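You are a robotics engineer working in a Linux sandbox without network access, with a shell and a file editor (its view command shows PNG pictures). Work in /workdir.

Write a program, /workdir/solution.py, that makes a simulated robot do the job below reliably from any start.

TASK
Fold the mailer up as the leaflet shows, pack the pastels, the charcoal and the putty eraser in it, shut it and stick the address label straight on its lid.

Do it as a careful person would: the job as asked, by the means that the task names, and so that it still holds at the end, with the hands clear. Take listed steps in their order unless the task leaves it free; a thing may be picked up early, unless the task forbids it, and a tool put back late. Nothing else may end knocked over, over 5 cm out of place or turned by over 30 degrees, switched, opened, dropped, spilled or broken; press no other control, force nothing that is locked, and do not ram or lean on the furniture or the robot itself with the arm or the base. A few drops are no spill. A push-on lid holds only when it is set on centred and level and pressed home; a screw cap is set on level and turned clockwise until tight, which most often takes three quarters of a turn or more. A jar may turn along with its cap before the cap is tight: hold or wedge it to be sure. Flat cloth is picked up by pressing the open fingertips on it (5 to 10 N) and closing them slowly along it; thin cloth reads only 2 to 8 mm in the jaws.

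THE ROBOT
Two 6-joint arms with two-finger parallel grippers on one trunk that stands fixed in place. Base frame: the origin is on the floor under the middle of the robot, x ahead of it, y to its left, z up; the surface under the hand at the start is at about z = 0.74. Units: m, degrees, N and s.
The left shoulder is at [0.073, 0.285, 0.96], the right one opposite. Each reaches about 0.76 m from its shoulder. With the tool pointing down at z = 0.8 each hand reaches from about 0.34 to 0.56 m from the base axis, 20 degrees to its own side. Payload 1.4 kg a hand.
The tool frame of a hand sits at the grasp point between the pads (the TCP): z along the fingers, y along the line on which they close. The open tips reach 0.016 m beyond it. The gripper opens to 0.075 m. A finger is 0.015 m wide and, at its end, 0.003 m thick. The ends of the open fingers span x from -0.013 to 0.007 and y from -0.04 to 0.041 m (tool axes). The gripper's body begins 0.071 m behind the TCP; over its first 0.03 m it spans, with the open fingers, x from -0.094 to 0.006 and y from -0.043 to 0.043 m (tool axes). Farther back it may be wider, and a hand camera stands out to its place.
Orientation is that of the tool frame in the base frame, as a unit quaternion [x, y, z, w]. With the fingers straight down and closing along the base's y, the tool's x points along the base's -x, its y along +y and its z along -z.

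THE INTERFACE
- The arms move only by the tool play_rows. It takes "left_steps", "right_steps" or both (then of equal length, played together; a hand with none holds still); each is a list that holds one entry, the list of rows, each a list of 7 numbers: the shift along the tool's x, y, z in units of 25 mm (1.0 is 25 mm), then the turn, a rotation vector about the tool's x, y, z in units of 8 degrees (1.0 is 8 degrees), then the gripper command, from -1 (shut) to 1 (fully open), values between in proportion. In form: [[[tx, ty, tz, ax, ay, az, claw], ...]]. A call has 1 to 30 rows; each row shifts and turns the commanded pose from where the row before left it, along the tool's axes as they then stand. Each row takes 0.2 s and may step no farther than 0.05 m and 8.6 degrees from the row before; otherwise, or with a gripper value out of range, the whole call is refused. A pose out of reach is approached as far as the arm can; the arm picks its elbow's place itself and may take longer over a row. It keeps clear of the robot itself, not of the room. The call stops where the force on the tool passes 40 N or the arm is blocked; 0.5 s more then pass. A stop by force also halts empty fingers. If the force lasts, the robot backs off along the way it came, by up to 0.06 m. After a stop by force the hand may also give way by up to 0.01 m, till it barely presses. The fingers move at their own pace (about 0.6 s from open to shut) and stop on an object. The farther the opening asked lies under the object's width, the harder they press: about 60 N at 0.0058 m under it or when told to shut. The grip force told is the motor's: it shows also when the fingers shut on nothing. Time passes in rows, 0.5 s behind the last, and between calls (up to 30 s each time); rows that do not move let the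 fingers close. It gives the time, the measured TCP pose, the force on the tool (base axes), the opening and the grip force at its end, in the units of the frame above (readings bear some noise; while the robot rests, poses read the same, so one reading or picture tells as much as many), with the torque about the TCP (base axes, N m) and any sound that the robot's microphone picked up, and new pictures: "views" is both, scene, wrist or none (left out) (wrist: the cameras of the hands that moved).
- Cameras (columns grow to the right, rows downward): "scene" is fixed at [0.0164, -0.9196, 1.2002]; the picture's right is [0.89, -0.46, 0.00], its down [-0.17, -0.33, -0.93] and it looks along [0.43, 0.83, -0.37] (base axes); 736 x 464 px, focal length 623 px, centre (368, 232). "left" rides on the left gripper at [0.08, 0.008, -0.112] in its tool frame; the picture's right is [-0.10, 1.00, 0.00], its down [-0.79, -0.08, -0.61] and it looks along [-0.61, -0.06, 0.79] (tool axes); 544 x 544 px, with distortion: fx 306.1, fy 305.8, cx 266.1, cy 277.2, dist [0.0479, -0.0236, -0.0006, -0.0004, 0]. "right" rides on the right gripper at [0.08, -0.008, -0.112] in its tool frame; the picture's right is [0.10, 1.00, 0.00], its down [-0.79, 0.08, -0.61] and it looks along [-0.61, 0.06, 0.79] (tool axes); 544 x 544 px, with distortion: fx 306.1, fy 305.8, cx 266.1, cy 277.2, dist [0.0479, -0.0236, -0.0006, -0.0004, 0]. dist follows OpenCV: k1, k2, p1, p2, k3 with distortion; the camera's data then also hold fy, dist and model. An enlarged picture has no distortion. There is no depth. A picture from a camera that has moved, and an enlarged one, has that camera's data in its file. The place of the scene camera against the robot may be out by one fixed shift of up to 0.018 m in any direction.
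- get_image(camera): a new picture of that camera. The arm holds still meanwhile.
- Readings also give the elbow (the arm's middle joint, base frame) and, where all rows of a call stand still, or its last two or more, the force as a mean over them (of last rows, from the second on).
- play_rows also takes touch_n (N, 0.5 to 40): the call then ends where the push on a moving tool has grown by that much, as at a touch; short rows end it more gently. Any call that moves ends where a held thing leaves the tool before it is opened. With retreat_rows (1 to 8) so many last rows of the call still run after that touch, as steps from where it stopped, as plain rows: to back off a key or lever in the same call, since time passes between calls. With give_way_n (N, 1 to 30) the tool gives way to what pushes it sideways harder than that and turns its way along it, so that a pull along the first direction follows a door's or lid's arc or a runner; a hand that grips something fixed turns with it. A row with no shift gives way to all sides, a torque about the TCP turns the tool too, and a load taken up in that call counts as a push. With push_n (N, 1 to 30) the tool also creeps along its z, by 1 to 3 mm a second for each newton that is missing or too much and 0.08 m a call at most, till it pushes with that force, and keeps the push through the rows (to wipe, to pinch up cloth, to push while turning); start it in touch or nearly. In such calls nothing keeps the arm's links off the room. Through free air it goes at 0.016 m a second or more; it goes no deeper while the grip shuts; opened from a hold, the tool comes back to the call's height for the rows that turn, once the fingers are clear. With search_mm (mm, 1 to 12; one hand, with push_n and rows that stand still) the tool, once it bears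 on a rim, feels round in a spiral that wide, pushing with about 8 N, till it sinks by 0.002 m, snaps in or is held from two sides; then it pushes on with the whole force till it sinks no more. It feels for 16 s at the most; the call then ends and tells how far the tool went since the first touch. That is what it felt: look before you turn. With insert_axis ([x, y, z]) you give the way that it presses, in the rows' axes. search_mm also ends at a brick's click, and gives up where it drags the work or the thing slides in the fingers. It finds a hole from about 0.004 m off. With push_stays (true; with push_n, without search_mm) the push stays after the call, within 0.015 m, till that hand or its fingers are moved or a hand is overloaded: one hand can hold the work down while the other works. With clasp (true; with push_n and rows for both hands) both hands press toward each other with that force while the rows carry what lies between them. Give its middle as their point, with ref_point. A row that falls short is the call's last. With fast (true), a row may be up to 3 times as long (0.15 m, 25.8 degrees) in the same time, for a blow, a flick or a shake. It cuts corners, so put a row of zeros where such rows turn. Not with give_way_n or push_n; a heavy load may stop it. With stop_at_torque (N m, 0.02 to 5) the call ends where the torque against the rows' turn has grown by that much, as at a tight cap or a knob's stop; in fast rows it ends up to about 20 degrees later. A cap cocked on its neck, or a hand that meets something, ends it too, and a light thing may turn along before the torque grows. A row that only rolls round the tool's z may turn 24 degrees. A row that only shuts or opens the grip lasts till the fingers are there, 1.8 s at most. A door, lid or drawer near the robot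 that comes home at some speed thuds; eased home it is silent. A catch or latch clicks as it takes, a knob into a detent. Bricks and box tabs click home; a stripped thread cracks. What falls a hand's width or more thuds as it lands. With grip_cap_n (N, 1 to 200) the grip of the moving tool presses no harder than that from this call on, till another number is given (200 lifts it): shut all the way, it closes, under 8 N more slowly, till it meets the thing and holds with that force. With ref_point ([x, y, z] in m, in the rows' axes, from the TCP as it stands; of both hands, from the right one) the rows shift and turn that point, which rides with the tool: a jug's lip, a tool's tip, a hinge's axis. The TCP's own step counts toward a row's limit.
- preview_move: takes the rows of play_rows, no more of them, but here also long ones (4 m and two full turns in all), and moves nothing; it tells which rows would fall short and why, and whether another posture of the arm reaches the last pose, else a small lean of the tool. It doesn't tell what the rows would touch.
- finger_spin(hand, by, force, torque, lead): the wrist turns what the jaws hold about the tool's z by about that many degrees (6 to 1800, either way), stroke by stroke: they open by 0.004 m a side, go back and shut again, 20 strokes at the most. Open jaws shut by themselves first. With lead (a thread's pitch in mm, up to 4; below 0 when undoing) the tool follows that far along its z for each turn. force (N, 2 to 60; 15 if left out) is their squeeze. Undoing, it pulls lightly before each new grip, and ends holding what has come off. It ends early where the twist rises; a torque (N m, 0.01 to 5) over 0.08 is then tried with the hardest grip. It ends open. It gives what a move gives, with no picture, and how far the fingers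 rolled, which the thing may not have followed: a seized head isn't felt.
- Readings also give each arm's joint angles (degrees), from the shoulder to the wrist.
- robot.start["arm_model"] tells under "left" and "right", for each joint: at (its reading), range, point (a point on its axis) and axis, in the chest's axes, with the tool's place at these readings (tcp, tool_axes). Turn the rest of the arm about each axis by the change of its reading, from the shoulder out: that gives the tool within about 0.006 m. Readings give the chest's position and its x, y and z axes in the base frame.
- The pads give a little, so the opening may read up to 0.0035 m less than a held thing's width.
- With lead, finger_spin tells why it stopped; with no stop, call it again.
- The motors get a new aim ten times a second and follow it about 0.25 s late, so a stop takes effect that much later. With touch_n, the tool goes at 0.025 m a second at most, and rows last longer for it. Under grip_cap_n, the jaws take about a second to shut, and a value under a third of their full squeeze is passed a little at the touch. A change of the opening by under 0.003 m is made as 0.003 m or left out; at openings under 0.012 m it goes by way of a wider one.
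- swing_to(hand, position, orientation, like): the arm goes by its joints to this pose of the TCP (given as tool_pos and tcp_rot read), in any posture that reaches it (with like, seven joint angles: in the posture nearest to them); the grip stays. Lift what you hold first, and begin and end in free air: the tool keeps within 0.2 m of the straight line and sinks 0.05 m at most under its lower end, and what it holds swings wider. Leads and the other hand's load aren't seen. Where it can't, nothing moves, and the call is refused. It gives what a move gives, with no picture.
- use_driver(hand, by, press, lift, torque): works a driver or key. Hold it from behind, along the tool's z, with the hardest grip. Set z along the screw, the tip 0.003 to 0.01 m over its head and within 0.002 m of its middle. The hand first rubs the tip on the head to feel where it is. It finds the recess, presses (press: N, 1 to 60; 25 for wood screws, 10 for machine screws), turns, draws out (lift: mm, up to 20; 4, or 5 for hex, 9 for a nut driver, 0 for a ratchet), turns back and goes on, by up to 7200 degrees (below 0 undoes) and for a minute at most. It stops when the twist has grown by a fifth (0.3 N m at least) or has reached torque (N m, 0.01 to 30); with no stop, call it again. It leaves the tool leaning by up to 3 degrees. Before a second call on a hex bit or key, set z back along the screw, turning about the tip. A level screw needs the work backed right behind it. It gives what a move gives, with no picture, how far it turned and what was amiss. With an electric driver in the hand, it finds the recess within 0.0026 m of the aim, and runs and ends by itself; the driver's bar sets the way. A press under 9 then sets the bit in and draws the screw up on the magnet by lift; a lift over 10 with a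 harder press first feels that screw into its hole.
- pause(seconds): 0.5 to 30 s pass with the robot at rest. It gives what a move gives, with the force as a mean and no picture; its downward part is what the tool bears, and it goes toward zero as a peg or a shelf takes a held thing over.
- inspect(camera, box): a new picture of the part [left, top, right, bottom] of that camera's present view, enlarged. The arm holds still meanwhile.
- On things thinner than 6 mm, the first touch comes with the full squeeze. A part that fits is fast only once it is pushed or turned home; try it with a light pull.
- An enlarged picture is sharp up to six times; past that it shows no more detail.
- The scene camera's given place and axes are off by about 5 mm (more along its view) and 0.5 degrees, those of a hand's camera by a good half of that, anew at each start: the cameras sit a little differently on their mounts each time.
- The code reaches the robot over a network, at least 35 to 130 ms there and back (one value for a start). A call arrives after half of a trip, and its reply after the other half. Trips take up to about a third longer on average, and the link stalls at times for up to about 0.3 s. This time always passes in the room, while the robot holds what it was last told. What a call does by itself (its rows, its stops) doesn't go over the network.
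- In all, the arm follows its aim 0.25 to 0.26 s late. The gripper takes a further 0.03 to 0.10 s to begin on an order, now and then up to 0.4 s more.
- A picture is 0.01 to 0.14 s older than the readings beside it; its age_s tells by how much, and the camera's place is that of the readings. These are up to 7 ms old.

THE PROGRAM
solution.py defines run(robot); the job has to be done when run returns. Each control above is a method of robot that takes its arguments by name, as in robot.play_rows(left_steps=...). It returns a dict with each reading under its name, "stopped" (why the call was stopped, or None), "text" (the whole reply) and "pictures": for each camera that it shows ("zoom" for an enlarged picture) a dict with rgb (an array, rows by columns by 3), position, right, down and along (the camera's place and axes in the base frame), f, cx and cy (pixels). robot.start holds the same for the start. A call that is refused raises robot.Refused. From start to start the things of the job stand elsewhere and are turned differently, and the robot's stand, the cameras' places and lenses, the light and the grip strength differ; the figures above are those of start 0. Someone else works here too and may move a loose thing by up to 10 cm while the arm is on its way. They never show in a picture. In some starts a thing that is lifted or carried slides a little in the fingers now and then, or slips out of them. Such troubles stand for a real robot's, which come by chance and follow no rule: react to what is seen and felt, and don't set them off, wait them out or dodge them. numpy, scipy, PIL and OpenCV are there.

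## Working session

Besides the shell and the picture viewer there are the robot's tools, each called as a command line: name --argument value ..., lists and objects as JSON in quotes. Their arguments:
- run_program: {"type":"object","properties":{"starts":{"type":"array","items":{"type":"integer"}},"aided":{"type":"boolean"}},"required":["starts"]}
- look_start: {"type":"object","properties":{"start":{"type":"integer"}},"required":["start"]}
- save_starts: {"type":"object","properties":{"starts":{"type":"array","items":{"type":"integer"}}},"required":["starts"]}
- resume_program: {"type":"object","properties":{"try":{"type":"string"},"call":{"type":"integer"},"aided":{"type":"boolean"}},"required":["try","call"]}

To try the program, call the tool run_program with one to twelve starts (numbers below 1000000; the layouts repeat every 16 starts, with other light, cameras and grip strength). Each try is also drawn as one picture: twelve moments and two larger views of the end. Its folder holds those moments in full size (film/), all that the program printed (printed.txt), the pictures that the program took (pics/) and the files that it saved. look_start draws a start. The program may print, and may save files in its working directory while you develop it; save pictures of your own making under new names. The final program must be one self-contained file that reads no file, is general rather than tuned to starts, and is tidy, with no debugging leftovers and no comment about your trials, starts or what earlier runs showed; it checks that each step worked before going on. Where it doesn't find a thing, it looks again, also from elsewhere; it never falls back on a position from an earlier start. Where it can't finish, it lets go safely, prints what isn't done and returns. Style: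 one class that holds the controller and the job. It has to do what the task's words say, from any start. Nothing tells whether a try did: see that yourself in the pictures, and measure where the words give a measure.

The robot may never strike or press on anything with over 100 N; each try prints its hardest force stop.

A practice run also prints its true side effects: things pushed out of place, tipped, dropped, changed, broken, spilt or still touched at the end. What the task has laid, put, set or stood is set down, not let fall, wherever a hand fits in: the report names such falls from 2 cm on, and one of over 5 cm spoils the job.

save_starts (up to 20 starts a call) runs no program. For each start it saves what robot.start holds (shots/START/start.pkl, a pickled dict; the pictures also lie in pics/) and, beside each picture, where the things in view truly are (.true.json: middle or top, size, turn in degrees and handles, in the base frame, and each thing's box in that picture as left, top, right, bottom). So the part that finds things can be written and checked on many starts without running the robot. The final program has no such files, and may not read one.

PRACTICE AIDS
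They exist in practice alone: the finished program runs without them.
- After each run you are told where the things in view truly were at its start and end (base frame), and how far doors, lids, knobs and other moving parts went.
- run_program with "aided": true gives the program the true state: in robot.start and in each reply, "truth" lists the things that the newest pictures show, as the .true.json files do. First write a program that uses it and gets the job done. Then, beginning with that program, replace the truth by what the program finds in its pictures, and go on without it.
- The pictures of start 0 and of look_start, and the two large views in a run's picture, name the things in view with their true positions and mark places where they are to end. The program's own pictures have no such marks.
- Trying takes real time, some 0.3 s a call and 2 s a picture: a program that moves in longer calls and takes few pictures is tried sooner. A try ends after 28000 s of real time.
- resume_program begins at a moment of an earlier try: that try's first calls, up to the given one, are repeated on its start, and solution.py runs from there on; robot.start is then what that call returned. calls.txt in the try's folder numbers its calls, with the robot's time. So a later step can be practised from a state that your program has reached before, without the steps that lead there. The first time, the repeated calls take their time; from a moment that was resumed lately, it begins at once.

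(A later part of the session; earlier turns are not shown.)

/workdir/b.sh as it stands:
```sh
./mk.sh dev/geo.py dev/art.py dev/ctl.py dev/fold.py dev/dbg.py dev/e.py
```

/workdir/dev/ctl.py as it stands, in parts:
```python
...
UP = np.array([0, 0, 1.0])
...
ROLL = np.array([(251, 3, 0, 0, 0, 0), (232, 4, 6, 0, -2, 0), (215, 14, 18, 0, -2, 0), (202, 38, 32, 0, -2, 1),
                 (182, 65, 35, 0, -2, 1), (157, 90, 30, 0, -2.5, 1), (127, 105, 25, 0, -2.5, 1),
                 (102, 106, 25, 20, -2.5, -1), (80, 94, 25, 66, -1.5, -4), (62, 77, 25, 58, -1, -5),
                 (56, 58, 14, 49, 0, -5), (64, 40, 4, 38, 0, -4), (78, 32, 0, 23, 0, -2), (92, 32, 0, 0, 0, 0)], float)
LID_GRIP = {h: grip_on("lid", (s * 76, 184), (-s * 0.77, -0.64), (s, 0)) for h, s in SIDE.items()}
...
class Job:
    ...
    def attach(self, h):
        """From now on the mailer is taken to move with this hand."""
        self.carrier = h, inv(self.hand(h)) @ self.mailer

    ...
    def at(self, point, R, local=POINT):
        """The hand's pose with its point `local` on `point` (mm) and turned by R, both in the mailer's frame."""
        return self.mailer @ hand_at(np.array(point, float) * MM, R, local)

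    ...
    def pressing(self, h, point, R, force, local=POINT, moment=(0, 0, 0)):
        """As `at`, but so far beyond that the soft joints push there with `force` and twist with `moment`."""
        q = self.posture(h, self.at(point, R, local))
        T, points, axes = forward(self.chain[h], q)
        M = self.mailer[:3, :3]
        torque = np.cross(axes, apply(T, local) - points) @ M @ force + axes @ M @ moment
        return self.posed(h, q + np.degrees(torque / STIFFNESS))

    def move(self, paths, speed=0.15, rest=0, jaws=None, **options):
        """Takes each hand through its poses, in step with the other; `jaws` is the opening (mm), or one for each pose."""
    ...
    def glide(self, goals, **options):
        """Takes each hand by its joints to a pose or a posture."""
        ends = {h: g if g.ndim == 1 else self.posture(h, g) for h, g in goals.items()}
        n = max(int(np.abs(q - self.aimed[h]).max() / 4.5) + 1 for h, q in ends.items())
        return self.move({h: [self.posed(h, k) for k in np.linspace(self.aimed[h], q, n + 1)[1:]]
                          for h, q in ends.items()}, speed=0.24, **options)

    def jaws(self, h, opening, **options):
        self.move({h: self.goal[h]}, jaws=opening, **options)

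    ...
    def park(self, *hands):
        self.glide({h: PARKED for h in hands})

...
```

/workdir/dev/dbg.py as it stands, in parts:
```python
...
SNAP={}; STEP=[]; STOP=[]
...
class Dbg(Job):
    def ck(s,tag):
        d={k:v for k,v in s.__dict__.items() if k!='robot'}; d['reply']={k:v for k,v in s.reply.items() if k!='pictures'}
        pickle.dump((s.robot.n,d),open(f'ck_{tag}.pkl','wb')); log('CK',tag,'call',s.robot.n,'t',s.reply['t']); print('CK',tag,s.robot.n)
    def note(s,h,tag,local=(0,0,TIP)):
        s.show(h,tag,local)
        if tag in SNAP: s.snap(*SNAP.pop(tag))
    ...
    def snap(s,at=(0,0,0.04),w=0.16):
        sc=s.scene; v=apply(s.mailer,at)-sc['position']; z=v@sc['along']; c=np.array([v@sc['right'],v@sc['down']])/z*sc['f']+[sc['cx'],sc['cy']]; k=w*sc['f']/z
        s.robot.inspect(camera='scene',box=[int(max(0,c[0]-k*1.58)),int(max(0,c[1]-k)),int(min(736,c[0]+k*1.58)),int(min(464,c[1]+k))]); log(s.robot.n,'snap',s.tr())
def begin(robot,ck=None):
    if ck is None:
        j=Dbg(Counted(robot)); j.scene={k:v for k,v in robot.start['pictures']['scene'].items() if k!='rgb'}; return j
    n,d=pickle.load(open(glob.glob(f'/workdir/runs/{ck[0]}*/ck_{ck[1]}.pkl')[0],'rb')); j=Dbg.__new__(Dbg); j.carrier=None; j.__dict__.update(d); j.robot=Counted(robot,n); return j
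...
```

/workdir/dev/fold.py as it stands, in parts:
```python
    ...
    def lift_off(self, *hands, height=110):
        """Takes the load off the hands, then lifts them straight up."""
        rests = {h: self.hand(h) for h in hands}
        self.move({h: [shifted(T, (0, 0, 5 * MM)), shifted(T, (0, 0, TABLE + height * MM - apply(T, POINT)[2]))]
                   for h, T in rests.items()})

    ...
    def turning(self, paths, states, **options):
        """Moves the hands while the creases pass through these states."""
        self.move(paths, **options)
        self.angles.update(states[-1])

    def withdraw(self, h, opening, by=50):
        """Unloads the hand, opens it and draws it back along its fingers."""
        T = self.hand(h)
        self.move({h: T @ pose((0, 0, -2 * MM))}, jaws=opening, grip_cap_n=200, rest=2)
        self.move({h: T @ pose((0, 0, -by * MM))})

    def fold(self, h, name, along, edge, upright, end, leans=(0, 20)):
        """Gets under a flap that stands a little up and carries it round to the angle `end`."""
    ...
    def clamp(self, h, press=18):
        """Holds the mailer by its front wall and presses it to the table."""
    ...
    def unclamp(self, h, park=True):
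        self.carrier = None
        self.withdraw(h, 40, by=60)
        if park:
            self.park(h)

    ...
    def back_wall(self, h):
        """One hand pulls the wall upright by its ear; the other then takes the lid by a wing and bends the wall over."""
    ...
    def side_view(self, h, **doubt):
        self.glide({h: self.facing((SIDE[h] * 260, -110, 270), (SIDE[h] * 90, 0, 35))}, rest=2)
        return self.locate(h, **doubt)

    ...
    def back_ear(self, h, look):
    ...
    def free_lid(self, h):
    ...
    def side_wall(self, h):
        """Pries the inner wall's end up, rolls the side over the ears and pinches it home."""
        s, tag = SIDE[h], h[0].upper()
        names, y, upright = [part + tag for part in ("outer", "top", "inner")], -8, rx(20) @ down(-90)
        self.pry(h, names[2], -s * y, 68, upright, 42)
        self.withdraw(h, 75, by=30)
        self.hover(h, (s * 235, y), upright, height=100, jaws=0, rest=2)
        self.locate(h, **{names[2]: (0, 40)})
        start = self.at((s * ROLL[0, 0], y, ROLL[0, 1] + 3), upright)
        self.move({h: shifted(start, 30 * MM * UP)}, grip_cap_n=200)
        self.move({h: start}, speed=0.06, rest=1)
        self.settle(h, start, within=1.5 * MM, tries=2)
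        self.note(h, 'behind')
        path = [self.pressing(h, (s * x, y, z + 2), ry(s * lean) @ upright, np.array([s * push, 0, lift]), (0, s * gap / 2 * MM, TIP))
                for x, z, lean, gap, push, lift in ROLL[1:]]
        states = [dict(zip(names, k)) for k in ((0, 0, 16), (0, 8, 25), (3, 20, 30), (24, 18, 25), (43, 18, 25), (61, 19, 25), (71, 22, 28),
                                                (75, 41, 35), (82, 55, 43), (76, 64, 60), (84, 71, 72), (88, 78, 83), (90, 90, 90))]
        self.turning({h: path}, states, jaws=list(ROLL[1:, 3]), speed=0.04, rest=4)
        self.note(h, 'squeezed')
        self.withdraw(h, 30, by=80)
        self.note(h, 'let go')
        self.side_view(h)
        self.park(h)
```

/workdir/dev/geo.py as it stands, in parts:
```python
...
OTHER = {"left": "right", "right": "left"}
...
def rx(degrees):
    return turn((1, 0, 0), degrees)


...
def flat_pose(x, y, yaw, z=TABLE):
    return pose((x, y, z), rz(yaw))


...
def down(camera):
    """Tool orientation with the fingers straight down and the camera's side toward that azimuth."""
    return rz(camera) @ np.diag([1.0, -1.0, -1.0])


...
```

```bash
cd /workdir && cat dev/dbg.py dev/e.py
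```

```text
import pickle, os, time, traceback, glob
np.set_printoptions(precision=3, suppress=True, linewidth=200)
LOG=open('log.txt','w')
def log(*a): print(*a,file=LOG,flush=True)
SHORT={'front wall':'front','back wall':'back','lid':'lid','tuck flap':'tuck'}
for _s,_t in(('left','L'),('right','R')):
    for _a,_b in(('front ear','fear'),('back ear','bear'),('outer wall','outer'),('wall top','top'),('inner wall','inner'),('lid wing','wing')): SHORT[f'{_s} {_a}']=_b+_t
def fm(v,n=1): return ','.join(f'{x:.{n}f}' for x in v)
SNAP={}; STEP=[]; STOP=[]
class Counted:
    def __init__(s,robot,n=0): s.r=robot; s.n=n; s.start=robot.start; s.Refused=robot.Refused; s.truth=robot.start.get('truth',[])
    def __getattr__(s,k):
        def f(**kw):
            s.n+=1
            r=getattr(s.r,k)(**kw)
            if 'truth' in r: s.truth=r['truth']
            if k!='preview_move':
                ex=[l for l in r['text'].split('\n') if not l.startswith(('left_','right_','chest','t:','left joints','right joints','taken')) and 'times; it has' not in l and 'stops so far' not in l and l.strip()]
                if ex or r['stopped']: log('   #',s.n,k,r['stopped'] or '',' | '.join(ex)[:260])
            return r
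        return f
class Dbg(Job):
    def ck(s,tag):
        d={k:v for k,v in s.__dict__.items() if k!='robot'}; d['reply']={k:v for k,v in s.reply.items() if k!='pictures'}
        pickle.dump((s.robot.n,d),open(f'ck_{tag}.pkl','wb')); log('CK',tag,'call',s.robot.n,'t',s.reply['t']); print('CK',tag,s.robot.n)
    def note(s,h,tag,local=(0,0,TIP)):
        s.show(h,tag,local)
        if tag in SNAP: s.snap(*SNAP.pop(tag))
    def seen(s,view,fit,doubt):
        tr=s.ang(); m=s.tm()
        d=dict(view.__dict__); d.pop('votes',0)
        pickle.dump(dict(view={k:(v.astype('f2') if k in('colour','chroma','teal','grey') else v) for k,v in d.items()},mailer=s.mailer,angles=dict(s.angles),doubt=doubt,true=tr,tm=m),open(f'view_{s.robot.n:03d}.pkl','wb'))
        if not fit: log(s.robot.n,'SEE',view.hand[0],'no fit'); return
        mv=inv(s.mailer)@fit.mailer; e=inv(s.tpose())@fit.mailer if m else np.eye(4)
        log(s.robot.n,'SEE',view.hand[0],'%.2f/%d'%(fit.share,sum(fit.shown.values())),'mv',fm([*mv[:2,3]*1000,yaw_of(mv)]),'err',fm([*e[:2,3]*1000,yaw_of(e)],0),' '.join(f"{k}={v:.0f}"+(f"({tr[k]:.0f})" if k in tr and abs(tr[k]-v)>2 else '') for k,v in fit.angles.items() if k in doubt or (k in tr and abs(tr[k]-v)>3)))
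    def turning(s,paths,states,**o):
        n=STEP.pop(0) if STEP else 0
        if not n: return Job.turning(s,paths,states,**o)
        for i in range(0,len(states),n):
            Job.turning(s,{h:p[i:i+n] for h,p in paths.items()},states[i:i+n],**{k:(v[i:i+n] if isinstance(v,list) else v) for k,v in o.items()})
            s.note(list(paths)[0],'st%d'%(i//n)); 
            if 'st%d'%(i//n) in STOP: raise Unfinished('stop')
    def tpose(s):
        m=s.tm(); return flat_pose(m['centre'][0],m['centre'][1],m['yaw'])
    def follow(s):
        "truth-aided update of mailer pose and angles"
        s.take(s.robot.play_rows(left_steps=[[[0,0,0,0,0,0,s.claw['left']]]],views='scene'))
        T=s.tpose()
        if 'off' not in s.__dict__: s.off=s.mailer@inv(T)
        s.mailer=s.off@T; s.angles.update(s.ang())
    def ang(s):
        return {SHORT[t['name'][7:]]:t['now'] for t in s.robot.truth if 'moves' in t and t['name'][7:] in SHORT}
    def tm(s):
        for t in s.robot.truth:
            if t['name']=='mailer': return t
    def mm(s,m):
        if not m: return ''
        t=f"M({m['centre'][0]},{m['centre'][1]},{m['centre'][2]},{m['yaw']},t{m['tilt']}) "
        if t==s.__dict__.get('_m'): return ''
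        s._m=t; return t
    def tr(s):
        m=s.tm(); old=s.__dict__.setdefault('_a',{}); new={k:v for k,v in sorted(s.ang().items()) if abs(v-old.get(k,0))>0.7}; old.update(new)
        return s.mm(m)+' '.join(f'{k}={v:.0f}' for k,v in new.items())
    def show(s,h,tag='',local=(0,0,TIP)):
        T=s.hand(h); M=inv(s.mailer); p=apply(M@T,local)*1000; g=apply(M@s.goal[h],local)*1000
        log(s.robot.n,tag,h[0],'p',fm(p),'d',fm(g-p,0),'F',fm(M[:3,:3]@s.force(h),0),'g%.0f'%(s.gap(h)*1000),s.tr())
    def snap(s,at=(0,0,0.04),w=0.16):
        sc=s.scene; v=apply(s.mailer,at)-sc['position']; z=v@sc['along']; c=np.array([v@sc['right'],v@sc['down']])/z*sc['f']+[sc['cx'],sc['cy']]; k=w*sc['f']/z
        s.robot.inspect(camera='scene',box=[int(max(0,c[0]-k*1.58)),int(max(0,c[1]-k)),int(min(736,c[0]+k*1.58)),int(min(464,c[1]+k))]); log(s.robot.n,'snap',s.tr())
def begin(robot,ck=None):
    if ck is None:
        j=Dbg(Counted(robot)); j.scene={k:v for k,v in robot.start['pictures']['scene'].items() if k!='rgb'}; return j
    n,d=pickle.load(open(glob.glob(f'/workdir/runs/{ck[0]}*/ck_{ck[1]}.pkl')[0],'rb')); j=Dbg.__new__(Dbg); j.carrier=None; j.__dict__.update(d); j.robot=Counted(robot,n); return j
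def run(robot):
    try: exp(robot)
    except Exception as e: log("EXC",repr(e)[:200],[f"{f.name}:{f.lineno}" for f in traceback.extract_tb(e.__traceback__)][1:])
def ori(az,tx=0,ty=0):
    "mailer-frame orientation: camera side toward azimuth az, then top leaned by tx toward +x, ty toward +y"
    z=-unit([np.tan(np.radians(tx)),np.tan(np.radians(ty)),1]); ax=np.cross((0,0,-1),z); n=np.linalg.norm(ax)
    R=aim((0,0,-1),(np.cos(np.radians(az)),np.sin(np.radians(az)),0))
    return (turn(ax/n,np.degrees(np.arcsin(n))) if n>1e-9 else np.eye(3))@R
def wz(j,h,local=POINT,w=50):
    c=apply(inv(j.mount[h]),local); u,v=c[:2]/c[2]*306+(266,277)
    j.robot.inspect(camera=h,box=[int(max(0,u-w)),int(max(0,v-w)),int(min(544,u+w)),int(min(544,v+w))])
def cheat(j):
    m=j.tm(); j.mailer=flat_pose(m['centre'][0],m['centre'][1],m['yaw'])
def cs(t): return np.cos(np.radians(t)),np.sin(np.radians(t))
def refind(j,h):
    v=j.look(h); T,H,share=fit_blank(v,j.mailer); T=v.T@T; j.mailer=flat_pose(T[0,3],T[1,3],yaw_of(T)); log('refind %.2f'%share,fm(T[:3,3]*1000),'%.1f'%yaw_of(T),j.tr())
def exp(robot):
    j=begin(robot,('046_start13','fork')); j.robot.truth=robot.start['truth']
    h,g='left','right'; s=-1; up=rx(20)@down(-90)
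    def go(x,z,lean,gap,tag,**o):
        j.move({h:j.at((s*x,-8,z),ry(s*lean)@up,(0,-s*gap/2*MM,TIP))},jaws=gap,speed=0.04,rest=3,**o); j.note(h,tag)
    go(101,15,0,32,'b'); j.move({h:j.at((s*95,-8,15),up)},jaws=0,rest=5); j.note(h,'sq')
    j.jaws(h,0,grip_cap_n=14,rest=2)
    for f in (10,18,26,32):
        j.move({h:j.pressing(h,(s*95,-8,12),up,-f*UP)},speed=0.03,rest=1); j.note(h,'down%d'%f)
    j.withdraw(h,30,by=90); j.note(h,'off'); j.ck('off')
    R=rx(8)@down(90-90*s); j.glide({h:j.at((s*94,0,95),R)},jaws=0,rest=1); j.move({h:j.at((s*94,0,79),R)},rest=1); j.note(h,'over')
    for f in (5,12,20,28):
        j.move({h:j.pressing(h,(s*94,0,74),R,-f*UP)},speed=0.03,rest=1); j.note(h,'press%d'%f)
    j.lift_off(h,height=150); j.note(h,'off'); j.park(h); j.unclamp(g)
    j.glide({g:j.facing((70,-30,220),(-90,0,0))},rest=2); v=j.look(g)
    for y in (-31,31):
        c=project(v,apply(inv(v.T)@j.mailer,[(-0.088,y*MM,0.004)]))[0]; j.robot.inspect(camera=g,box=[int(c[0]-42),int(c[1]-30),int(c[0]+42),int(c[1]+30)])
```

```bash
cd /workdir && sed -n 1,260p dev/geo.py
```

```text
from types import SimpleNamespace

import cv2
import numpy as np
from scipy.spatial.transform import Rotation

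HANDS = ("left", "right")
OTHER = {"left": "right", "right": "left"}
SIDE = {"left": -1, "right": 1}
TABLE = 0.74
CARD = 0.003
TIP = 0.016
MM = 0.001


# ---------------------------------------------------------------- geometry

def turn(axis, degrees):
    return cv2.Rodrigues(np.array(axis, float) * np.radians(degrees))[0]


def rx(degrees):
    return turn((1, 0, 0), degrees)


def ry(degrees):
    return turn((0, 1, 0), degrees)


def rz(degrees):
    return turn((0, 0, 1), degrees)


def pose(p=(0, 0, 0), R=np.eye(3)):
    T = np.eye(4)
    T[:3, :3], T[:3, 3] = R, p
    return T


def inv(T):
    return pose(-T[:3, :3].T @ T[:3, 3], T[:3, :3].T)


def apply(T, points):
    return np.asarray(points, float) @ T[:3, :3].T + T[:3, 3]


def twist(v):
    return pose(v[:3], cv2.Rodrigues(np.array(v[3:6], float))[0])


def untwist(T):
    return np.r_[T[:3, 3], Rotation.from_matrix(T[:3, :3]).as_rotvec()]


def unit(v):
    v = np.asarray(v, float)
    return v / (np.linalg.norm(v, axis=-1, keepdims=True) + 1e-12)


def flat_pose(x, y, yaw, z=TABLE):
    return pose((x, y, z), rz(yaw))


def yaw_of(T):
    return np.degrees(np.arctan2(T[1, 0], T[0, 0]))


def down(camera):
    """Tool orientation with the fingers straight down and the camera's side toward that azimuth."""
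    return rz(camera) @ np.diag([1.0, -1.0, -1.0])


def aim(along, camera):
    z = unit(along)
    x = unit(np.asarray(camera, float) - z * (z @ camera))
    return np.column_stack([x, np.cross(z, x), z])


def hand_at(point, R, local=(0, 0, TIP)):
    """Tool pose that puts the tool's point `local` on `point`."""
    return pose(np.asarray(point, float) - R @ np.asarray(local, float), R)


def blend(A, B, u):
    w = Rotation.from_matrix(A[:3, :3].T @ B[:3, :3]).as_rotvec()
    return pose(A[:3, 3] + u * (B[:3, 3] - A[:3, 3]), A[:3, :3] @ cv2.Rodrigues(w * u)[0])


def shifted(T, by):
    return pose(T[:3, 3] + by, T[:3, :3])


def inside(polygon, points):
    a, b = polygon, np.roll(polygon, -1, 0)
    x, y = points[:, :1], points[:, 1:2]
    crossing = (b[:, 0] - a[:, 0]) * (y - a[:, 1]) / (b[:, 1] - a[:, 1] + 1e-12) + a[:, 0]
    return (((a[:, 1] > y) != (b[:, 1] > y)) & (x < crossing)).sum(1) % 2 == 1


def outline(polygon, step):
    """Points along an anticlockwise polygon, with their outward normals."""
    points, normals = [], []
    for a, b in zip(polygon, np.roll(polygon, -1, 0)):
        length, along = np.linalg.norm(b - a), unit(b - a)
        n = int(round((length - 2 * MM) / step))
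        for i in range(n):
            points.append(a + along * (MM + (length - 2 * MM) * (i + 0.5) / n))
            normals.append((along[1], -along[0]))
    return np.array(points), np.array(normals)


# ---------------------------------------------------------------- the mailer
# Its frame lies on the table under the middle of its floor: y toward the lid,
# x to the right as seen from the front wall. A crease angle is 0 when flat.

def build_panels():
    def mirrored(half):
        return half + [(-x, y) for x, y in half[::-1]]

    ear = [(95, 61.5), (145.5, 61.5), (149.1, 65), (149.1, 111.6), (123.5, 125.6), (95, 127.3)]
    wing = [(87.1, 131.5), (97, 133.5), (107, 137.3), (117, 143.8), (127, 152.6), (137.8, 165.2),
            (148.2, 180.2), (148.2, 215.7), (87.1, 237)]
    inner = [(176, -56), (244, -53.2), (244, -42), (245, -41), (245, -21), (244, -20)]
    parts = {
        "base": (None, (0, 0), (1, 0), mirrored([(98.3, -59), (98.3, 59)])),
        "front": ("base", (0, -59), (-1, 0),
                  mirrored([(0, -118), (8, -121.3), (11.2, -129.3), (95, -129.3), (95, -59)])[:-1]),
        "back": ("base", (0, 59), (1, 0), mirrored([(95, 59), (95, 129), (87.3, 129), (87.3, 130.1)])),
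        "lid": ("back", (0, 130.1), (1, 0), mirrored([(87.3, 130.1), (87.3, 244.3)])),
        "tuck": ("lid", (0, 244.3), (1, 0),
                 mirrored([(82.2, 244.3), (82.1, 287), (79.6, 297.2), (73.2, 304.4), (66, 307.7), (58, 308.4)])),
    }
    for side, tag in ((1, "R"), (-1, "L")):
        for name, parent, x, shape in (
                ("fear", "front", 95, [(x, -y) for x, y in ear]),
                ("bear", "back", 95, ear),
                ("outer", "base", 98.3, [(98.3, -60.2), (169.3, -60.2), (169.3, 60.2), (98.3, 60.2)]),
                ("top", "outer" + tag, 169.3, [(169.3, -56.2), (176, -56), (176, 56), (169.3, 56.2)]),
                ("inner", "top" + tag, 176, inner + [(x, -y) for x, y in inner[::-1]]),
                ("wing", "lid", 87.1, wing)):
            parts[name + tag] = (parent, (side * x, 0), (0, -side), [(side * u, v) for u, v in shape])
    panels = {}
    for name, (parent, pivot, axis, shape) in parts.items():
        shape = np.array(shape, float) * MM
        if cv2.contourArea(shape.astype("f4"), oriented=True) < 0:
            shape = shape[::-1]
        on_crease = shape[np.abs((shape - np.array(pivot) * MM) @ (axis[1], axis[0])) < MM / 10] @ axis
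        panels[name] = SimpleNamespace(parent=parent, shape=shape, axis=np.array([*axis, 0.0]),
                                       stiffness=0.058 * np.ptp(on_crease) if parent else 0,
                                       pivot=np.array([pivot[0] * MM, pivot[1] * MM, CARD / 2]))
    return panels


PANELS = build_panels()
SLOTS = [np.array([(sx * x, sy * y) for x, y in ((89, 18.7), (93.6, 18.7), (93.6, 42.9), (89, 42.9))][::-sx * sy]) * MM
         for sx in (1, -1) for sy in (1, -1)]


def panel_poses(angles):
    poses = {"base": np.eye(4)}
    for name, panel in PANELS.items():
        if panel.parent:
            R = turn(panel.axis, angles.get(name, 0.0))
            poses[name] = poses[panel.parent] @ pose(panel.pivot - R @ panel.pivot, R)
    return poses


def crease_moment(name, angle, rest=0.0):
    """What it takes (N m) to bend a crease from where it rests to this angle."""
    give = angle - rest
    return PANELS[name].stiffness * np.sign(give) * min(abs(give), max(20, abs(angle) / 2))


def grip_on(panel, point, along, camera):
    """A pinch on a panel's faces: the fingertips' place (mm), their way and the camera's side, on the flat blank."""
    return SimpleNamespace(panel=panel, pose=pose((point[0] * MM, point[1] * MM, CARD / 2),
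                                                  aim((*along, 0), (*camera, 0))))


def blank_edges():
    """Points on the rim of the flat blank and of its slots, with tangents and outward directions."""
    points, normals = [], []
    for panel in PANELS.values():
        p, n = outline(panel.shape, 5 * MM)
        free = ~np.any([inside(other.shape, p + n * d * MM) for other in PANELS.values() for d in (0.5, 5)], 0)
        points.append(p[free])
        normals.append(n[free])
    for slot in SLOTS:
        p, n = outline(slot, 2.5 * MM)
        points.append(p)
        normals.append(n)
    p, n = np.vstack(points), np.vstack(normals)
    zero = np.zeros(len(p))
    return np.c_[p, zero + CARD], np.c_[-n[:, 1], n[:, 0], zero], np.c_[n, zero]


BLANK = blank_edges()


# ---------------------------------------------------------------- the hand

MOUNTS = {hand: pose((0.0795, 0.0072 * s, -0.1125), Rotation.from_matrix(np.transpose(
    [(-0.098 * s, 0.995, 0), (-0.787, -0.0775 * s, -0.612), (-0.609, -0.06 * s, 0.791)])).as_matrix())
    for hand, s in (("left", 1), ("right", -1))}
FINGER_HULLS = [np.array(hull) * MM for hull in (
    [(7, 0, 16), (7, 2, 16), (-7.5, 0, 16), (7, 6, -13), (-35, 0, -25), (7, 0, -30)],
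    [(7, 6, -13), (7, 0, -13), (-35, 0, -25), (7, 26, -62), (7, 27, -82), (7, 0, -82), (-92, 0, -62), (-92, 25, -72)])]
PALM_HULL = np.array([(x, y, z) for x in (7, -70) for y in (-47, 47) for z in (-74, -125)]) * MM
WRIST_HULLS = [np.array([(x, y, z) for x in xs for y in (-w, w) for z in zs]) * MM
               for xs, w, zs in (((-80, -10), 35, (-125, -205)), ((-10, 104), 20, (-107, -139)))]
BALL = unit([(x, y, z) for x in (-1, 0, 1) for y in (-1, 0, 1) for z in (-1, 0, 1)]) * 50 * MM


def hand_hulls(gap):
    return [(hull + (0, gap / 2, 0)) * (1, s, 1) for hull in FINGER_HULLS for s in (1, -1)] + [PALM_HULL]


def finger_ribs():
    """Points along the edges of the shut fingers' lower half."""
    ribs = [[(7, 2, 16), (7, 6, -13), (7, 16, -42)], [(-7.5, 2, 16), (-20, 5, -13), (-48, 12, -42)],
            [(-7.5, 0, 16), (-27, 0, -13), (-52, 0, -42)]]
    points = np.vstack([np.linspace(a, b, 20) for rib in ribs for a, b in zip(rib, rib[1:])])
    return np.vstack([points, points * (1, -1, 1)]) * MM - (0, 0, TIP)


RIBS = finger_ribs()


def finger_edges(gap):
    """Points on the fingers' outline as the hand's camera sees it, with tangents and outward directions."""
    runs = [((7, 2.15, 8), (7, 4.95, -8), (0, 1, 0), 6), ((7, 8.15, -20), (7, 20.6, -50), (0, 1, 0), 6),
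            ((4.3, 0.9, 15.5), (4.3, 1.1, 15.5), (0, 0, 1), 3)]
    if gap > 0.05:
        runs.append(((-12.9, 0, 8), (-35.2, 0, -25), (-1, 0, 0), 6))
    rows = [np.array([(a + u * np.subtract(b, a)) * MM + (0, gap / 2, 0), unit(np.subtract(b, a)), out]) * (1, s, 1)
            for s in (1, -1) for a, b, out, n in runs for u in np.linspace(0, 1, n)]
    return tuple(np.transpose(rows, (1, 0, 2)))


# ---------------------------------------------------------------- pictures

def make_view(picture):
    """A picture without distortion and colour cast, with the channels that the finders use."""
    K = np.array([[picture["f"], 0, picture["cx"]], [0, picture.get("fy", picture["f"]), picture["cy"]], [0, 0, 1.0]])
    rgb = np.array(picture["rgb"])
    valid = np.full(rgb.shape[:2], 255, "u1")
    if "dist" in picture:
        rgb, valid = (cv2.undistort(im, K, np.array(picture["dist"], float)) for im in (rgb, valid))
    valid = cv2.erode((valid > 250).astype("u1"), np.ones((5, 5), "u1"), borderValue=0)
    soft = cv2.GaussianBlur(rgb.astype("f4"), (0, 0), 1.5).reshape(-1, 3)
    pale = soft[(np.ptp(soft, axis=1) < 0.3 * soft.max(1)) & (soft.max(1) > 25)]
    pale = pale[pale[:, 1] >= np.median(pale[:, 1])] if len(pale) > 100 else np.ones((1, 3))
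    colour = (rgb / np.median(pale / pale[:, 1:2], 0)).astype("f4")
    chroma = colour[..., 1:].mean(2) - colour[..., 0]
    teal = cv2.GaussianBlur(chroma, (0, 0), 1) / (cv2.GaussianBlur(colour[..., 1], (0, 0), 1) + 12)
    axes = Rotation.from_matrix(np.column_stack([picture[k] for k in ("right", "down", "along")]))
    return SimpleNamespace(K=K, colour=colour, chroma=chroma, teal=teal, grey=colour.mean(2), valid=valid,
                           T=pose(picture["position"], axes.as_matrix()))
```

```bash
cd /workdir && cat dev/art.py; cat runs/049*/log.txt; cat dev/t1.py; cat dev/dry.py
```

```text
# ---------------------------------------------------------------- the folded mailer in a picture

def build_rim():
    """Points on every panel's outline: their panel, place, outward direction, and whether the edge is a cut one."""
    rows = []
    for i, (name, panel) in enumerate(PANELS.items()):
        for shape in [panel.shape] + (SLOTS if name == "base" else []):
            p, n = outline(shape, 4 * MM)
            joined = np.any([inside(other.shape, p + 0.4 * MM * n) for other in PANELS.values() if other is not panel], 0)
            rows.append(np.c_[np.full(len(p), i), p, n, ~joined])
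    rows = np.vstack(rows)
    zero = np.zeros(len(rows))
    return SimpleNamespace(panel=rows[:, 0].astype(int), points=np.c_[rows[:, 1:3], zero + CARD / 2],
                           outward=np.c_[rows[:, 3:5], zero], cut=rows[:, 5] > 0)


RIM = build_rim()


def rim_edges(T, angles):
    """The outline of each panel's face that is turned to the camera; T is the mailer's pose in the camera's frame."""
    poses = T @ np.array(list(panel_poses(angles).values()))
    R, t = poses[RIM.panel, :3, :3], poses[RIM.panel, :3, 3]
    points, outward = np.einsum("nij,nj->ni", R, RIM.points) + t, np.einsum("nij,nj->ni", R, RIM.outward)
    face = -R[:, :, 2] * np.sign((R[:, :, 2] * points).sum(1))[:, None]
    tangents = np.cross(face, outward)
    round_edge = unit(np.cross(tangents, points))
    round_edge *= np.sign((round_edge * outward).sum(1))[:, None]
    return points + CARD / 2 * np.where(RIM.cut[:, None], face, round_edge), tangents, outward, face, poses


def card_depth(poses, view, pixels):
    """How far along the view each pixel's ray meets a panel other than its own."""
    rays = np.c_[(pixels - view.K[:2, 2]) / view.K[[0, 1], [0, 1]], np.ones(len(pixels))]
    depth = np.full(len(pixels), np.inf)
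    for i, (panel, P) in enumerate(zip(PANELS.values(), poses)):
        eye, way = inv(P)[:3, 3], rays @ P[:3, :3]
        t = (CARD / 2 - eye[2]) / (way[:, 2] + 1e-12)
        spots = eye[:2] + t[:, None] * way[:, :2]
        near = np.flatnonzero((t > 0) & (t < depth) & (RIM.panel != i)
                              & (spots > panel.shape.min(0)).all(1) & (spots < panel.shape.max(0)).all(1))
        near = near[inside(panel.shape, spots[near])]
        depth[near] = t[near]
    return depth


def shown_rim(view, T, angles):
    """The rim's pixels and normals, and where on it the card's colour should be seen to end."""
    points, tangents, outward, face, poses = rim_edges(T, angles)
    pixels, normals = edge_pixels(view, np.eye(4), (points, tangents, outward))
    within, beyond = (card_depth(poses, view, pixels + d * normals) for d in (-2, 4))
    cut_width = ((project(view, points - CARD * face) - pixels) * normals).sum(1) * RIM.cut
    broad = ((pixels - project(view, points - 25 * MM * outward)) * normals).sum(1) > 4
    clear = np.minimum(within, beyond) > points[:, 2] - CARD
    framed = (sample(view.valid, pixels - 3 * normals) > 0.99) & (sample(view.valid, pixels + 3 * normals) > 0.99)
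    return pixels, normals, clear & broad & framed & (points[:, 2] > 0.03) & (np.isinf(beyond) | (cut_width > 1.3))


def agreement(view, T, angles, edges=True):
    """How well the picture shows the mailer in this place and shape."""
    stencil = np.zeros(view.votes.shape, "u1")
    for panel, P in zip(PANELS.values(), panel_poses(angles).values()):
        corners = apply(T @ P, np.c_[panel.shape, np.full(len(panel.shape), CARD / 2)])
        corners[:, 2] = np.maximum(corners[:, 2], 0.02)
        cv2.fillPoly(stencil, [np.round(project(view, corners) * 8 - 4).astype("i4")], 1, shift=4)
    score = 4 * view.votes[stencil > 0].sum()
    if edges:
        pixels, normals, shown = shown_rim(view, T, angles)
        teal = [sample(view.teal, pixels[shown] + d * normals[shown]) for d in (-4, 0, 1.5, 3)]
        score += 40 * (np.clip((teal[0] - np.min(teal[1:], 0)) / 0.2, 0, 1) * (teal[0] > 0.2) - 0.4).sum()
    return score


def fit_mailer(view, mailer, angles, doubt, loose):
    """The mailer's place and crease angles, and for each panel how many points of its rim fit and should show.

    `doubt` gives the range to search for each crease that may stand anywhere; the `loose` ones are about known."""
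    view.votes = cv2.resize((np.clip((view.teal - 0.22) * 12, -1, 1) * view.valid).astype("f4"), None, fx=0.5, fy=0.5,
                            interpolation=cv2.INTER_AREA)
    names = list(doubt) + [name for name in loose if name not in doubt]
    camera = inv(view.T)

    def state(x):
        return (twist(x[3:9]) @ camera @ mailer @ flat_pose(*x[:3], 0), {**angles, **dict(zip(names, x[9:]))})

    x = np.r_[np.zeros(9), [angles.get(name, 0.0) for name in names]]
    for step in (32, 16, 8, 4, 2):
        for i, name in enumerate(doubt, 9) if step in (32, 4) else ():
            trials = [np.r_[x[:i], angle, x[i + 1:]] for angle in np.arange(*doubt[name], 3.0)]
            x = max([x] + trials, key=lambda x: agreement(view, *state(x), edges=step < 8))
        sizes = np.r_[MM, MM, 0.3, np.zeros(6), np.full(len(doubt), 0.5), np.zeros(len(names) - len(doubt))]
        moves = [sign * step * d for d in np.diag(sizes)[sizes > 0] for sign in (1, -1)]
        best = agreement(view, *state(x), edges=False)
        for _ in range(6 if step > 2 else 0):
            scores = [agreement(view, *state(x + d), edges=False) for d in moves]
            if max(scores) < best + 60 * step:
                break
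            x, best = x + moves[int(np.argmax(scores))], max(scores)
    prior = x.copy()
    spread = np.r_[0.01, 0.01, 4, [MM] * 3, [0.005] * 3, np.full(len(names), 4.0)]
    for reach in (10, 7, 5, 3, 2, 2):
        pixels, normals, shown = shown_rim(view, *state(x))
        offset, strength = find_steps(view.chroma, pixels, normals, reach, -1)
        goal = pixels + (offset[:, None] + 0.3) * normals
        card = sample(view.teal, goal - 3 * normals)
        use = shown & (strength > 4) & (card > 0.2) & (sample(view.teal, goal + 1.5 * normals) < 0.75 * card)
        if use.sum() < 25:
            return None
        x, H, r = solve(lambda x: ((project(view, rim_edges(*state(x))[0][use]) - goal[use]) * normals[use]).sum(1),
                        x, prior, spread, max(reach * 0.4, 0.8), rounds=2)
    good = np.bincount(RIM.panel[use][np.abs(r) < 1.3], minlength=len(PANELS))
    return SimpleNamespace(mailer=mailer @ flat_pose(*x[:3], 0), angles=state(x)[1], T=state(x)[0],
                           sigma=np.sqrt(np.diag(np.linalg.inv(H))), share=good.sum() / shown.sum(),
                           good=dict(zip(PANELS, good)),
                           shown=dict(zip(PANELS, np.bincount(RIM.panel[shown], minlength=len(PANELS)))))
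209 b l p -83.0,-11.3,17.3 d -2,3,-2 F 0,-0,3 g32 fearL=91 innerL=69 outerL=89 topL=89
210 sq l p -93.7,-10.8,16.5 d -1,3,-1 F 1,0,6 g8 M(0.366,0.044,0.741,-90.0,t0) fearL=90 innerL=111 outerL=90 topL=69
   # 212 play_rows  heard: click, click
212 down10 l p -94.6,-11.5,14.1 d -5,-5,-7 F 0,-4,18 g9 innerL=100 topL=80
213 down18 l p -94.6,-11.4,11.6 d -8,-11,-9 F -0,-2,19 g9 
214 down26 l p -95.3,-11.8,8.7 d -11,-17,-9 F 2,-1,19 g9 
215 down32 l p -95.6,-12.7,5.8 d -13,-21,-9 F 1,-1,20 g9 
217 off l p -92.1,-38.4,88.4 d -3,-3,2 F -0,-1,-2 g30 M(0.366,0.045,0.742,-90.0,t0) 
CK off call 217 t 538.0
219 over l p -97.8,-1.1,81.9 d 4,1,-3 F -0,-0,2 g0 
220 press5 l p -96.1,-4.3,73.6 d 4,2,-3 F -1,-1,2 g0 
221 press12 l p -95.3,-5.3,72.3 d 5,-2,-6 F -1,1,9 g0 M(0.366,0.045,0.741,-90.0,t0) 
222 press20 l p -95.3,-5.9,71.1 d 8,-6,-10 F 1,1,18 g0 innerL=94 topL=85
223 press28 l p -95.8,-6.7,69.8 d 11,-9,-13 F -1,-1,24 g0 innerL=92 topL=88
224 off l p -93.2,-3.1,147.5 d -3,-3,3 F -0,1,-2 g0 M(0.366,0.045,0.742,-90.0,t0) topL=87
exec(open('/workdir/dev/dry.py').read())
SK={'fold':('front',),'pry':('front','bear','inner'),'clamp':('front',),'pinch':('lid',),'side_wall':('inner','outer','top'),'lidgrip':('lid',)}
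W={'front':86,'back':82,'lid':-30}; EA={k+t:92 for k in('fear','bear') for t in 'LR'}
NEAR=lambda h:[(0.37,0.0),(0.37,0.13)] if h=='left' else [(0.37,-0.04)]
ALL=lambda h:[(0.375,-0.05),(0.375,0.13)]
FE={'front':88,'fearL':100,'fearR':100}
def lidgrip(j,h): j.pinch(h,LID_GRIP[h],75); j.move({h:j.propping(h,88,-27,84,10)}); j.angles.update(back=88,lid=-27)
for name,st,fn,pl in(('lift_front',{},lambda j,h:j.lift_front(h),NEAR),('front',{'front':18},lambda j,h:j.front_wall(h),NEAR),
  ('fear',{'front':92,'fearL':-20,'fearR':-20},lambda j,h:(j.clamp(OTHER[h]),j.front_ear(h)),ALL),
  ('back',FE,lambda j,h:(j.clamp(OTHER[h]),j.back_wall(h)),NEAR),
  ('bear',{**FE,'back':85,'bearL':-5,'bearR':-5},lambda j,h:(lidgrip(j,OTHER[h]),j.back_ear(h,j.true_up),j.free_lid(OTHER[h])),NEAR),
  ('side',{**FE,'back':83,'lid':-20,'bearL':90,'bearR':90},lambda j,h:(j.clamp(OTHER[h]),j.side_wall(h)),ALL),
('bear2',{**FE,'back':85,'lid':-22,'bearL':-9,'bearR':-9},lambda j,h:(j.clamp(OTHER[h]),j.back_ear(h,j.side_view)),ALL)):
  if len(sys.argv)>1 and name not in sys.argv: continue
  for h in HANDS:
    print('==',name,h)
    def f(j): j.angles.update(st); fn(j,h)
    j=trial(f,pl(h),skip=SK,lim=dict(margin=5,hands=15,body=60,card=12))
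if 'draw' in sys.argv:
    R=[r for r in j.rec if r[0].startswith('side_wall')]; R=R[-40::4]
    ims=[draw([(inv(M)@T['right'],g['right'],(200,60,60))],a,size=240,views=((0,0),),centre=(0.12,0,0.1),span=0.32) for _,T,g,q,mg,M,a in R]
    save(np.vstack([np.hstack(ims[:5]),np.hstack(ims[5:10])]))
"offline dry run: reach + clearances. usage: from dry import *"
exec(open('/workdir/dev/sim.py').read())
import sys
def log(*a): pass
exec(''.join(open('/workdir/dev/'+f).read() for f in ('ctl.py','fold.py')))
class Dry(Job):
    def __init__(s,x0,y0,yaw=-90):
        s.real={h:np.eye(4) for h in HANDS}; Job.__init__(s,SimpleNamespace(start=_s)); s.home=s.mailer=flat_pose(x0,y0,yaw); s.gaps={h:0.075 for h in HANDS}; s.real={}; s.rec=[]; s.loaded={}
        for h in HANDS: s.aimed[h]=PARKED.copy(); s.goal[h]=s.real[h]=s.posed(h,PARKED)
        s.reply=dict(s.reply,stopped=None,text='')
    def note(s,*a): pass
    def dwell(s,*a): pass
    def locate(s,*a,**k): return True
    def settle(s,*a,**k): pass
    def turning(s,paths,states,**o):
        for i,st in enumerate(states):
            s.angles.update(st); s.fine=False; s.move({h:p[i] for h,p in paths.items()},**{k:(v[i] if isinstance(v,list) else v) for k,v in o.items()}); s.fine=True
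    def hand(s,h): return s.real[h]
    def gap(s,h): return s.gaps[h]
    def pressing(s,h,point,R,force,local=POINT,moment=(0,0,0)):
        T=Job.pressing(s,h,point,R,force,local,moment); s.loaded[id(T)]=(T,s.at(point,R,local)); return T
    def move(s,paths,speed=0.15,rest=0,jaws=None,**o):
        paths={h:[p] if isinstance(p,np.ndarray) else list(p) for h,p in paths.items()}; n=max(map(len,paths.values()))
        f=sys._getframe(1); names=[]
        while f and f.f_code.co_name not in('<module>','trial'): names.append(f'{f.f_code.co_name}:{f.f_lineno}' if not names or names[-1].startswith(('glide','hover','turning')) else f.f_code.co_name); f=f.f_back
        tag='<'.join(k for k in names if not k.startswith(('glide','hover','turning','<')) and k!='f')
        for i in range(n):
            A=dict(s.real); G=dict(s.goal); B={}
            for h,p in paths.items():
                T=p[min(i,len(p)-1)]; B[h]=s.loaded[id(T)][1] if id(T) in s.loaded else s.real[h] if T is s.goal[h] else T; s.goal[h]=T
                if jaws is not None: s.gaps[h]=(max(jaws,3) if o.get('grip_cap_n',200)==200 else jaws+13)*MM
            m=max(1,int(max(max(np.linalg.norm(untwist(inv(A[h])@B[h])[:3])/0.03,np.linalg.norm(untwist(inv(A[h])@B[h])[3:])/0.2) for h in B)+0.5))
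            m=m if getattr(s,'fine',True) else 1
            for k in range(1,m+1):
                mg={}
                for h in B:
                    s.real[h]=blend(A[h],B[h],k/m); s.aimed[h],mg[h]=inverse(s.chain[h],s.errors[h],blend(G[h],s.goal[h],k/m),s.aimed[h])
                s.rec.append((tag,dict(s.real),dict(s.gaps),dict(s.aimed),mg,s.mailer,dict(s.angles)))
        return True
def report(j,lim=dict(margin=6,hands=20,body=25,card=3),skip={}):
    worst={}
    def put(k,tag,v,extra=''):
        if v<lim[k] and ((k,tag) not in worst or v<worst[k,tag][0]): worst[k,tag]=(v,extra)
    for tag,T,g,q,mg,M,ang in j.rec:
        held={}
        for h in mg:
            put('margin',tag,mg[h],h[0]+str(np.round(q[h]).astype(int))); put('body',tag,1000*platform(T[h],g[h]),h[0])
            for n,d in to_panels(inv(M)@T[h],g[h],ang,q=q[h],h=h,M=M,skip=[n for n,P in panel_poses(ang).items() if P[2,2]>0.99 or any(k in tag and n.startswith(v) for k,v in skip.items())]).items():
                if n!='table' and not (d<0 and g[h]<0.004 and h in held.get(n[:5],())): put('card',tag,1000*d,h[0]+' '+n)
        if np.linalg.norm(T['left'][:3,3]-T['right'][:3,3])<0.33: put('hands',tag,1000*between(T['left'],g['left'],T['right'],g['right'],q['left'],q['right']))
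    for (k,tag),(v,e) in worst.items(): print(f'   {k} {v:.0f} {tag} {e}')
def trial(fn,places,**kw):
    for p in places:
        j=Dry(*p); print(p)
        try: fn(j)
        except Unfinished as e:
            import traceback; print('   FAIL',e,[f'{f.name}:{f.lineno}' for f in traceback.extract_tb(e.__traceback__)[2:-2]])
        report(j,**kw)
    return j
```

```bash
cd /workdir && python3 - <<'EOF'
import re
s=open('dev/ctl.py').read()
s=s.replace("(56, 58, 14, 49, 0, -5), (64, 40, 4, 38, 0, -4), (78, 32, 0, 23, 0, -2), (92, 32, 0, 0, 0, 0)], float)","(56, 58, 14, 49, 0, -5), (64, 40, 4, 38, 0, -4), (69, 14, 0, 32, 0, 0)], float)")
open('dev/ctl.py','w').write(s)
s=open('dev/fold.py').read()
a=s.index("        states = [dict(zip(names, k)) for k in ((0, 0, 16)")
s=s[:a]+'''        states = [dict(zip(names, k)) for k in ((0, 0, 16), (0, 8, 25), (3, 20, 30), (24, 18, 25), (43, 18, 25), (61, 19, 25), (71, 22, 28),
                                                (75, 41, 35), (82, 55, 43), (76, 64, 60), (84, 71, 72), (89, 89, 70))]
        self.turning({h: path}, states, jaws=list(ROLL[1:, 3]), speed=0.04, rest=3)
        self.note(h, 'forked')
        self.turning({h: [self.at((s * 95, y, 15), upright)]}, [dict(zip(names, (90, 70, 110)))], jaws=0, rest=5)
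        self.note(h, 'squeezed')
        self.jaws(h, 0, grip_cap_n=14, rest=2)
        self.turning({h: [self.pressing(h, (s * 95, y, 12), upright, -force * UP) for force in (10, 18)]},
                     [dict(zip(names, (90, 80, 100)))] * 2, speed=0.03, rest=1)
        self.note(h, 'slid')
        self.withdraw(h, 30, by=90)
        R = rx(8) @ down(90 - 90 * s)
        self.glide({h: self.at((s * 95, 0, 100), R)}, jaws=0)
        self.move({h: self.at((s * 95, 0, 81), R)}, rest=1)
        self.turning({h: [self.pressing(h, (s * 94, 0, 74), R, -force * UP) for force in (5, 28)]},
                     [dict(zip(names, (90, 88, 92)))] * 2, speed=0.03, rest=1)
        self.note(h, 'pressed')
        self.lift_off(h, height=130)
        self.side_view(h)
        self.park(h)
'''
open('dev/fold.py','w').write(s)
EOF
cat > dev/e.py <<'EOF'
def exp(robot):
    j=begin(robot,('041_start13','fears')); j.robot.truth=robot.start['truth']
    j.home=flat_pose(0.367,0.04,-90); h,g='left','right'
    j.back_wall(h); j.attach(g); j.ck('back')
    SNAP['bent']=((-0.06,0.05,0.05),0.14)
    j.back_ear(h,j.true_up); j.ck('bear')
    j.free_lid(g); j.side_view(g,back=(50,115),lid=(-40,30)); j.clamp(g); j.ck('clamp')
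    j.side_wall(h); j.snap(); j.ck('side')
EOF
./b.sh; python3 dev/t1.py side
```

```text
built
== side left
(0.375, -0.05)
   card 9 pry:325<side_wall l fearL
   card -4 withdraw:370<side_wall l bearL
   card -8 withdraw:371<side_wall l fearL
   card 5 side_wall:584 l bearL
   card -15 side_wall:586 l fearL
   card -19 jaws:150<side_wall l fearL
   card -20 side_wall:589 l fearL
   hands 8 side_wall:595 
   hands 9 side_wall:596 
   hands 7 lift_off:268<side_wall 
(0.375, 0.13)
   card 9 pry:325<side_wall l fearL
   card -4 withdraw:370<side_wall l bearL
   card -8 withdraw:371<side_wall l fearL
   card 5 side_wall:584 l bearL
   card -15 side_wall:586 l fearL
   card -19 jaws:150<side_wall l fearL
   card -20 side_wall:589 l fearL
   hands 8 side_wall:595 
   hands 9 side_wall:596 
   hands 7 lift_off:268<side_wall 
== side right
(0.375, -0.05)
   card 9 pry:325<side_wall r fearR
   card -4 withdraw:370<side_wall r bearR
   card -8 withdraw:371<side_wall r fearR
   card 5 side_wall:584 r bearR
   card -15 side_wall:586 r fearR
   card -19 jaws:150<side_wall r fearR
   card -20 side_wall:589 r fearR
   hands 3 side_wall:595 
   hands 6 side_wall:596 
   hands 5 lift_off:268<side_wall 
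(0.375, 0.13)
   card 9 pry:325<side_wall r fearR
   card -4 withdraw:370<side_wall r bearR
   card -8 withdraw:371<side_wall r fearR
   card 5 side_wall:584 r bearR
   card -15 side_wall:586 r fearR
   card -19 jaws:150<side_wall r fearR
   card -20 side_wall:589 r fearR
   hands 3 side_wall:595 
   hands 6 side_wall:596 
   hands 5 lift_off:268<side_wall 
```

```bash
cd /workdir && python3 - <<'EOF'
s=open('dev/fold.py').read()
s=s.replace("""        self.withdraw(h, 30, by=90)
        R = rx(8)""","""        self.withdraw(h, 30, by=90)
        self.unclamp(OTHER[h])
        R = rx(8)""")
open('dev/fold.py','w').write(s)
EOF
./b.sh; python3 dev/t1.py side | grep -v card
```

```text
built
== side left
(0.375, -0.05)
(0.375, 0.13)
== side right
(0.375, -0.05)
(0.375, 0.13)
```

resume_program --try "041_start13" --call 115 --aided true

```text
start 13: the program ran to its end; ended at 541 s after 95 calls; force stops 0; side effects: none; picture: runs/050_start13/film.png
truly, at the start (base frame, m): mailer middle [0.376, 0.023, 0.741], turned -99.0 degrees; pastels middle [0.502, -0.299, 0.757], turned -73.0 degrees; mailer inside top [0.38, 0.023, 0.743], turned -99.0 degrees; charcoal middle [0.429, -0.317, 0.756], turned -79.0 degrees; putty eraser middle [0.369, -0.342, 0.756], turned -68.0 degrees; label middle [0.398, 0.38, 0.815], turned -90.0 degrees; mailer front wall middle [0.283, 0.038, 0.741], turned to 0.0 degrees (shut 90.0, open 0.0); mailer right inner wall middle [0.343, -0.185, 0.741], turned to 0.0 degrees (shut 90.0, open 0.0); mailer right wall top middle [0.349, -0.147, 0.741], turned to 0.0 degrees (shut 90.0, open 0.0); mailer left front ear middle [0.303, 0.158, 0.741], turned to -0.0 degrees (shut 90.0, open 0.0); mailer right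 outer wall middle [0.355, -0.109, 0.741], turned to -0.0 degrees (shut 90.0, open 0.0); mailer right front ear middle [0.265, -0.082, 0.741], turned to -0.0 degrees (shut 90.0, open 0.0); picking board middle [0.439, -0.315, 0.744], turned -76.0 degrees; mailer left outer wall middle [0.397, 0.156, 0.741], turned to -0.0 degrees (shut 90.0, open 0.0); mailer right back ear middle [0.449, -0.111, 0.741], turned to 0.0 degrees (shut 90.0, open 0.0); mailer left wall top middle [0.403, 0.194, 0.741], turned to 0.0 degrees (shut 90.0, open 0.0)
truly, at the end (base frame, m): mailer middle [0.367, 0.044, 0.742], turned -89.0 degrees; pastels middle [0.502, -0.299, 0.757], turned -73.0 degrees; mailer inside top [0.371, 0.045, 0.743], turned -89.0 degrees; charcoal middle [0.429, -0.317, 0.756], turned -79.0 degrees; putty eraser middle [0.369, -0.342, 0.756], turned -68.0 degrees; label middle [0.398, 0.38, 0.815], turned -90.0 degrees; label feeder middle [0.424, 0.38, 0.777], turned -90.0 degrees; mailer left inner wall middle [0.363, 0.256, 0.742], turned to 0.4 degrees (shut 90.0, open 0.0); picking board middle [0.439, -0.315, 0.744], turned -76.0 degrees; mailer left wall top middle [0.364, 0.217, 0.742], turned to -0.4 degrees (shut 90.0, open 0.0); mailer left front ear middle [0.333, 0.139, 0.776], turned to 90.6 degrees (shut 90.0, open 0.0); mailer left outer wall middle [0.365, 0.178, 0.742], turned to 0.0 degrees (shut 90.0, open 0.0); mailer right inner wall middle [0.371, -0.167, 0.742], turned to -0.0 degrees (shut 90.0, open 0.0); mailer right wall top middle [0.37, -0.128, 0.742], turned to 0.1 degrees (shut 90.0, open 0.0); mailer left back ear middle [0.458, 0.167, 0.742], turned to 0.1 degrees (shut 90.0, open 0.0); folded orange t-shirt middle [0.422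, 0.585, 0.771], turned -89.0 degrees
truly, parts that move: mailer front wall turns from 90 (shut) to 0 (open) degrees: 0 at the start, 0 to 89.8 on the way, 89.7 at the end; mailer right inner wall turns from 90 (shut) to 0 (open) degrees: 0 at the start, 0 to 0 on the way, -0 at the end; mailer right wall top turns from 90 (shut) to 0 (open) degrees: 0 at the start, 0 to 0.1 on the way, 0.1 at the end; mailer left front ear turns from 90 (shut) to 0 (open) degrees: -0 at the start, -0 to 113 on the way, 90.6 at the end; mailer right outer wall turns from 90 (shut) to 0 (open) degrees: -0 at the start, -0 to 0.1 on the way, 0.1 at the end; mailer right front ear turns from 90 (shut) to 0 (open) degrees: -0 at the start, -0 to 98.6 on the way, 98.6 at the end; mailer left outer wall turns from 90 (shut) to 0 (open) degrees: -0 at the start, -0 to -0 on the way, 0 at the end; mailer right back ear turns from 90 (shut) to 0 (open) degrees: 0 at the start, 0 to 0.1 on the way, 0.1 at the end
CK back 151
CK bear 164
CK clamp 174
CK side 210
```

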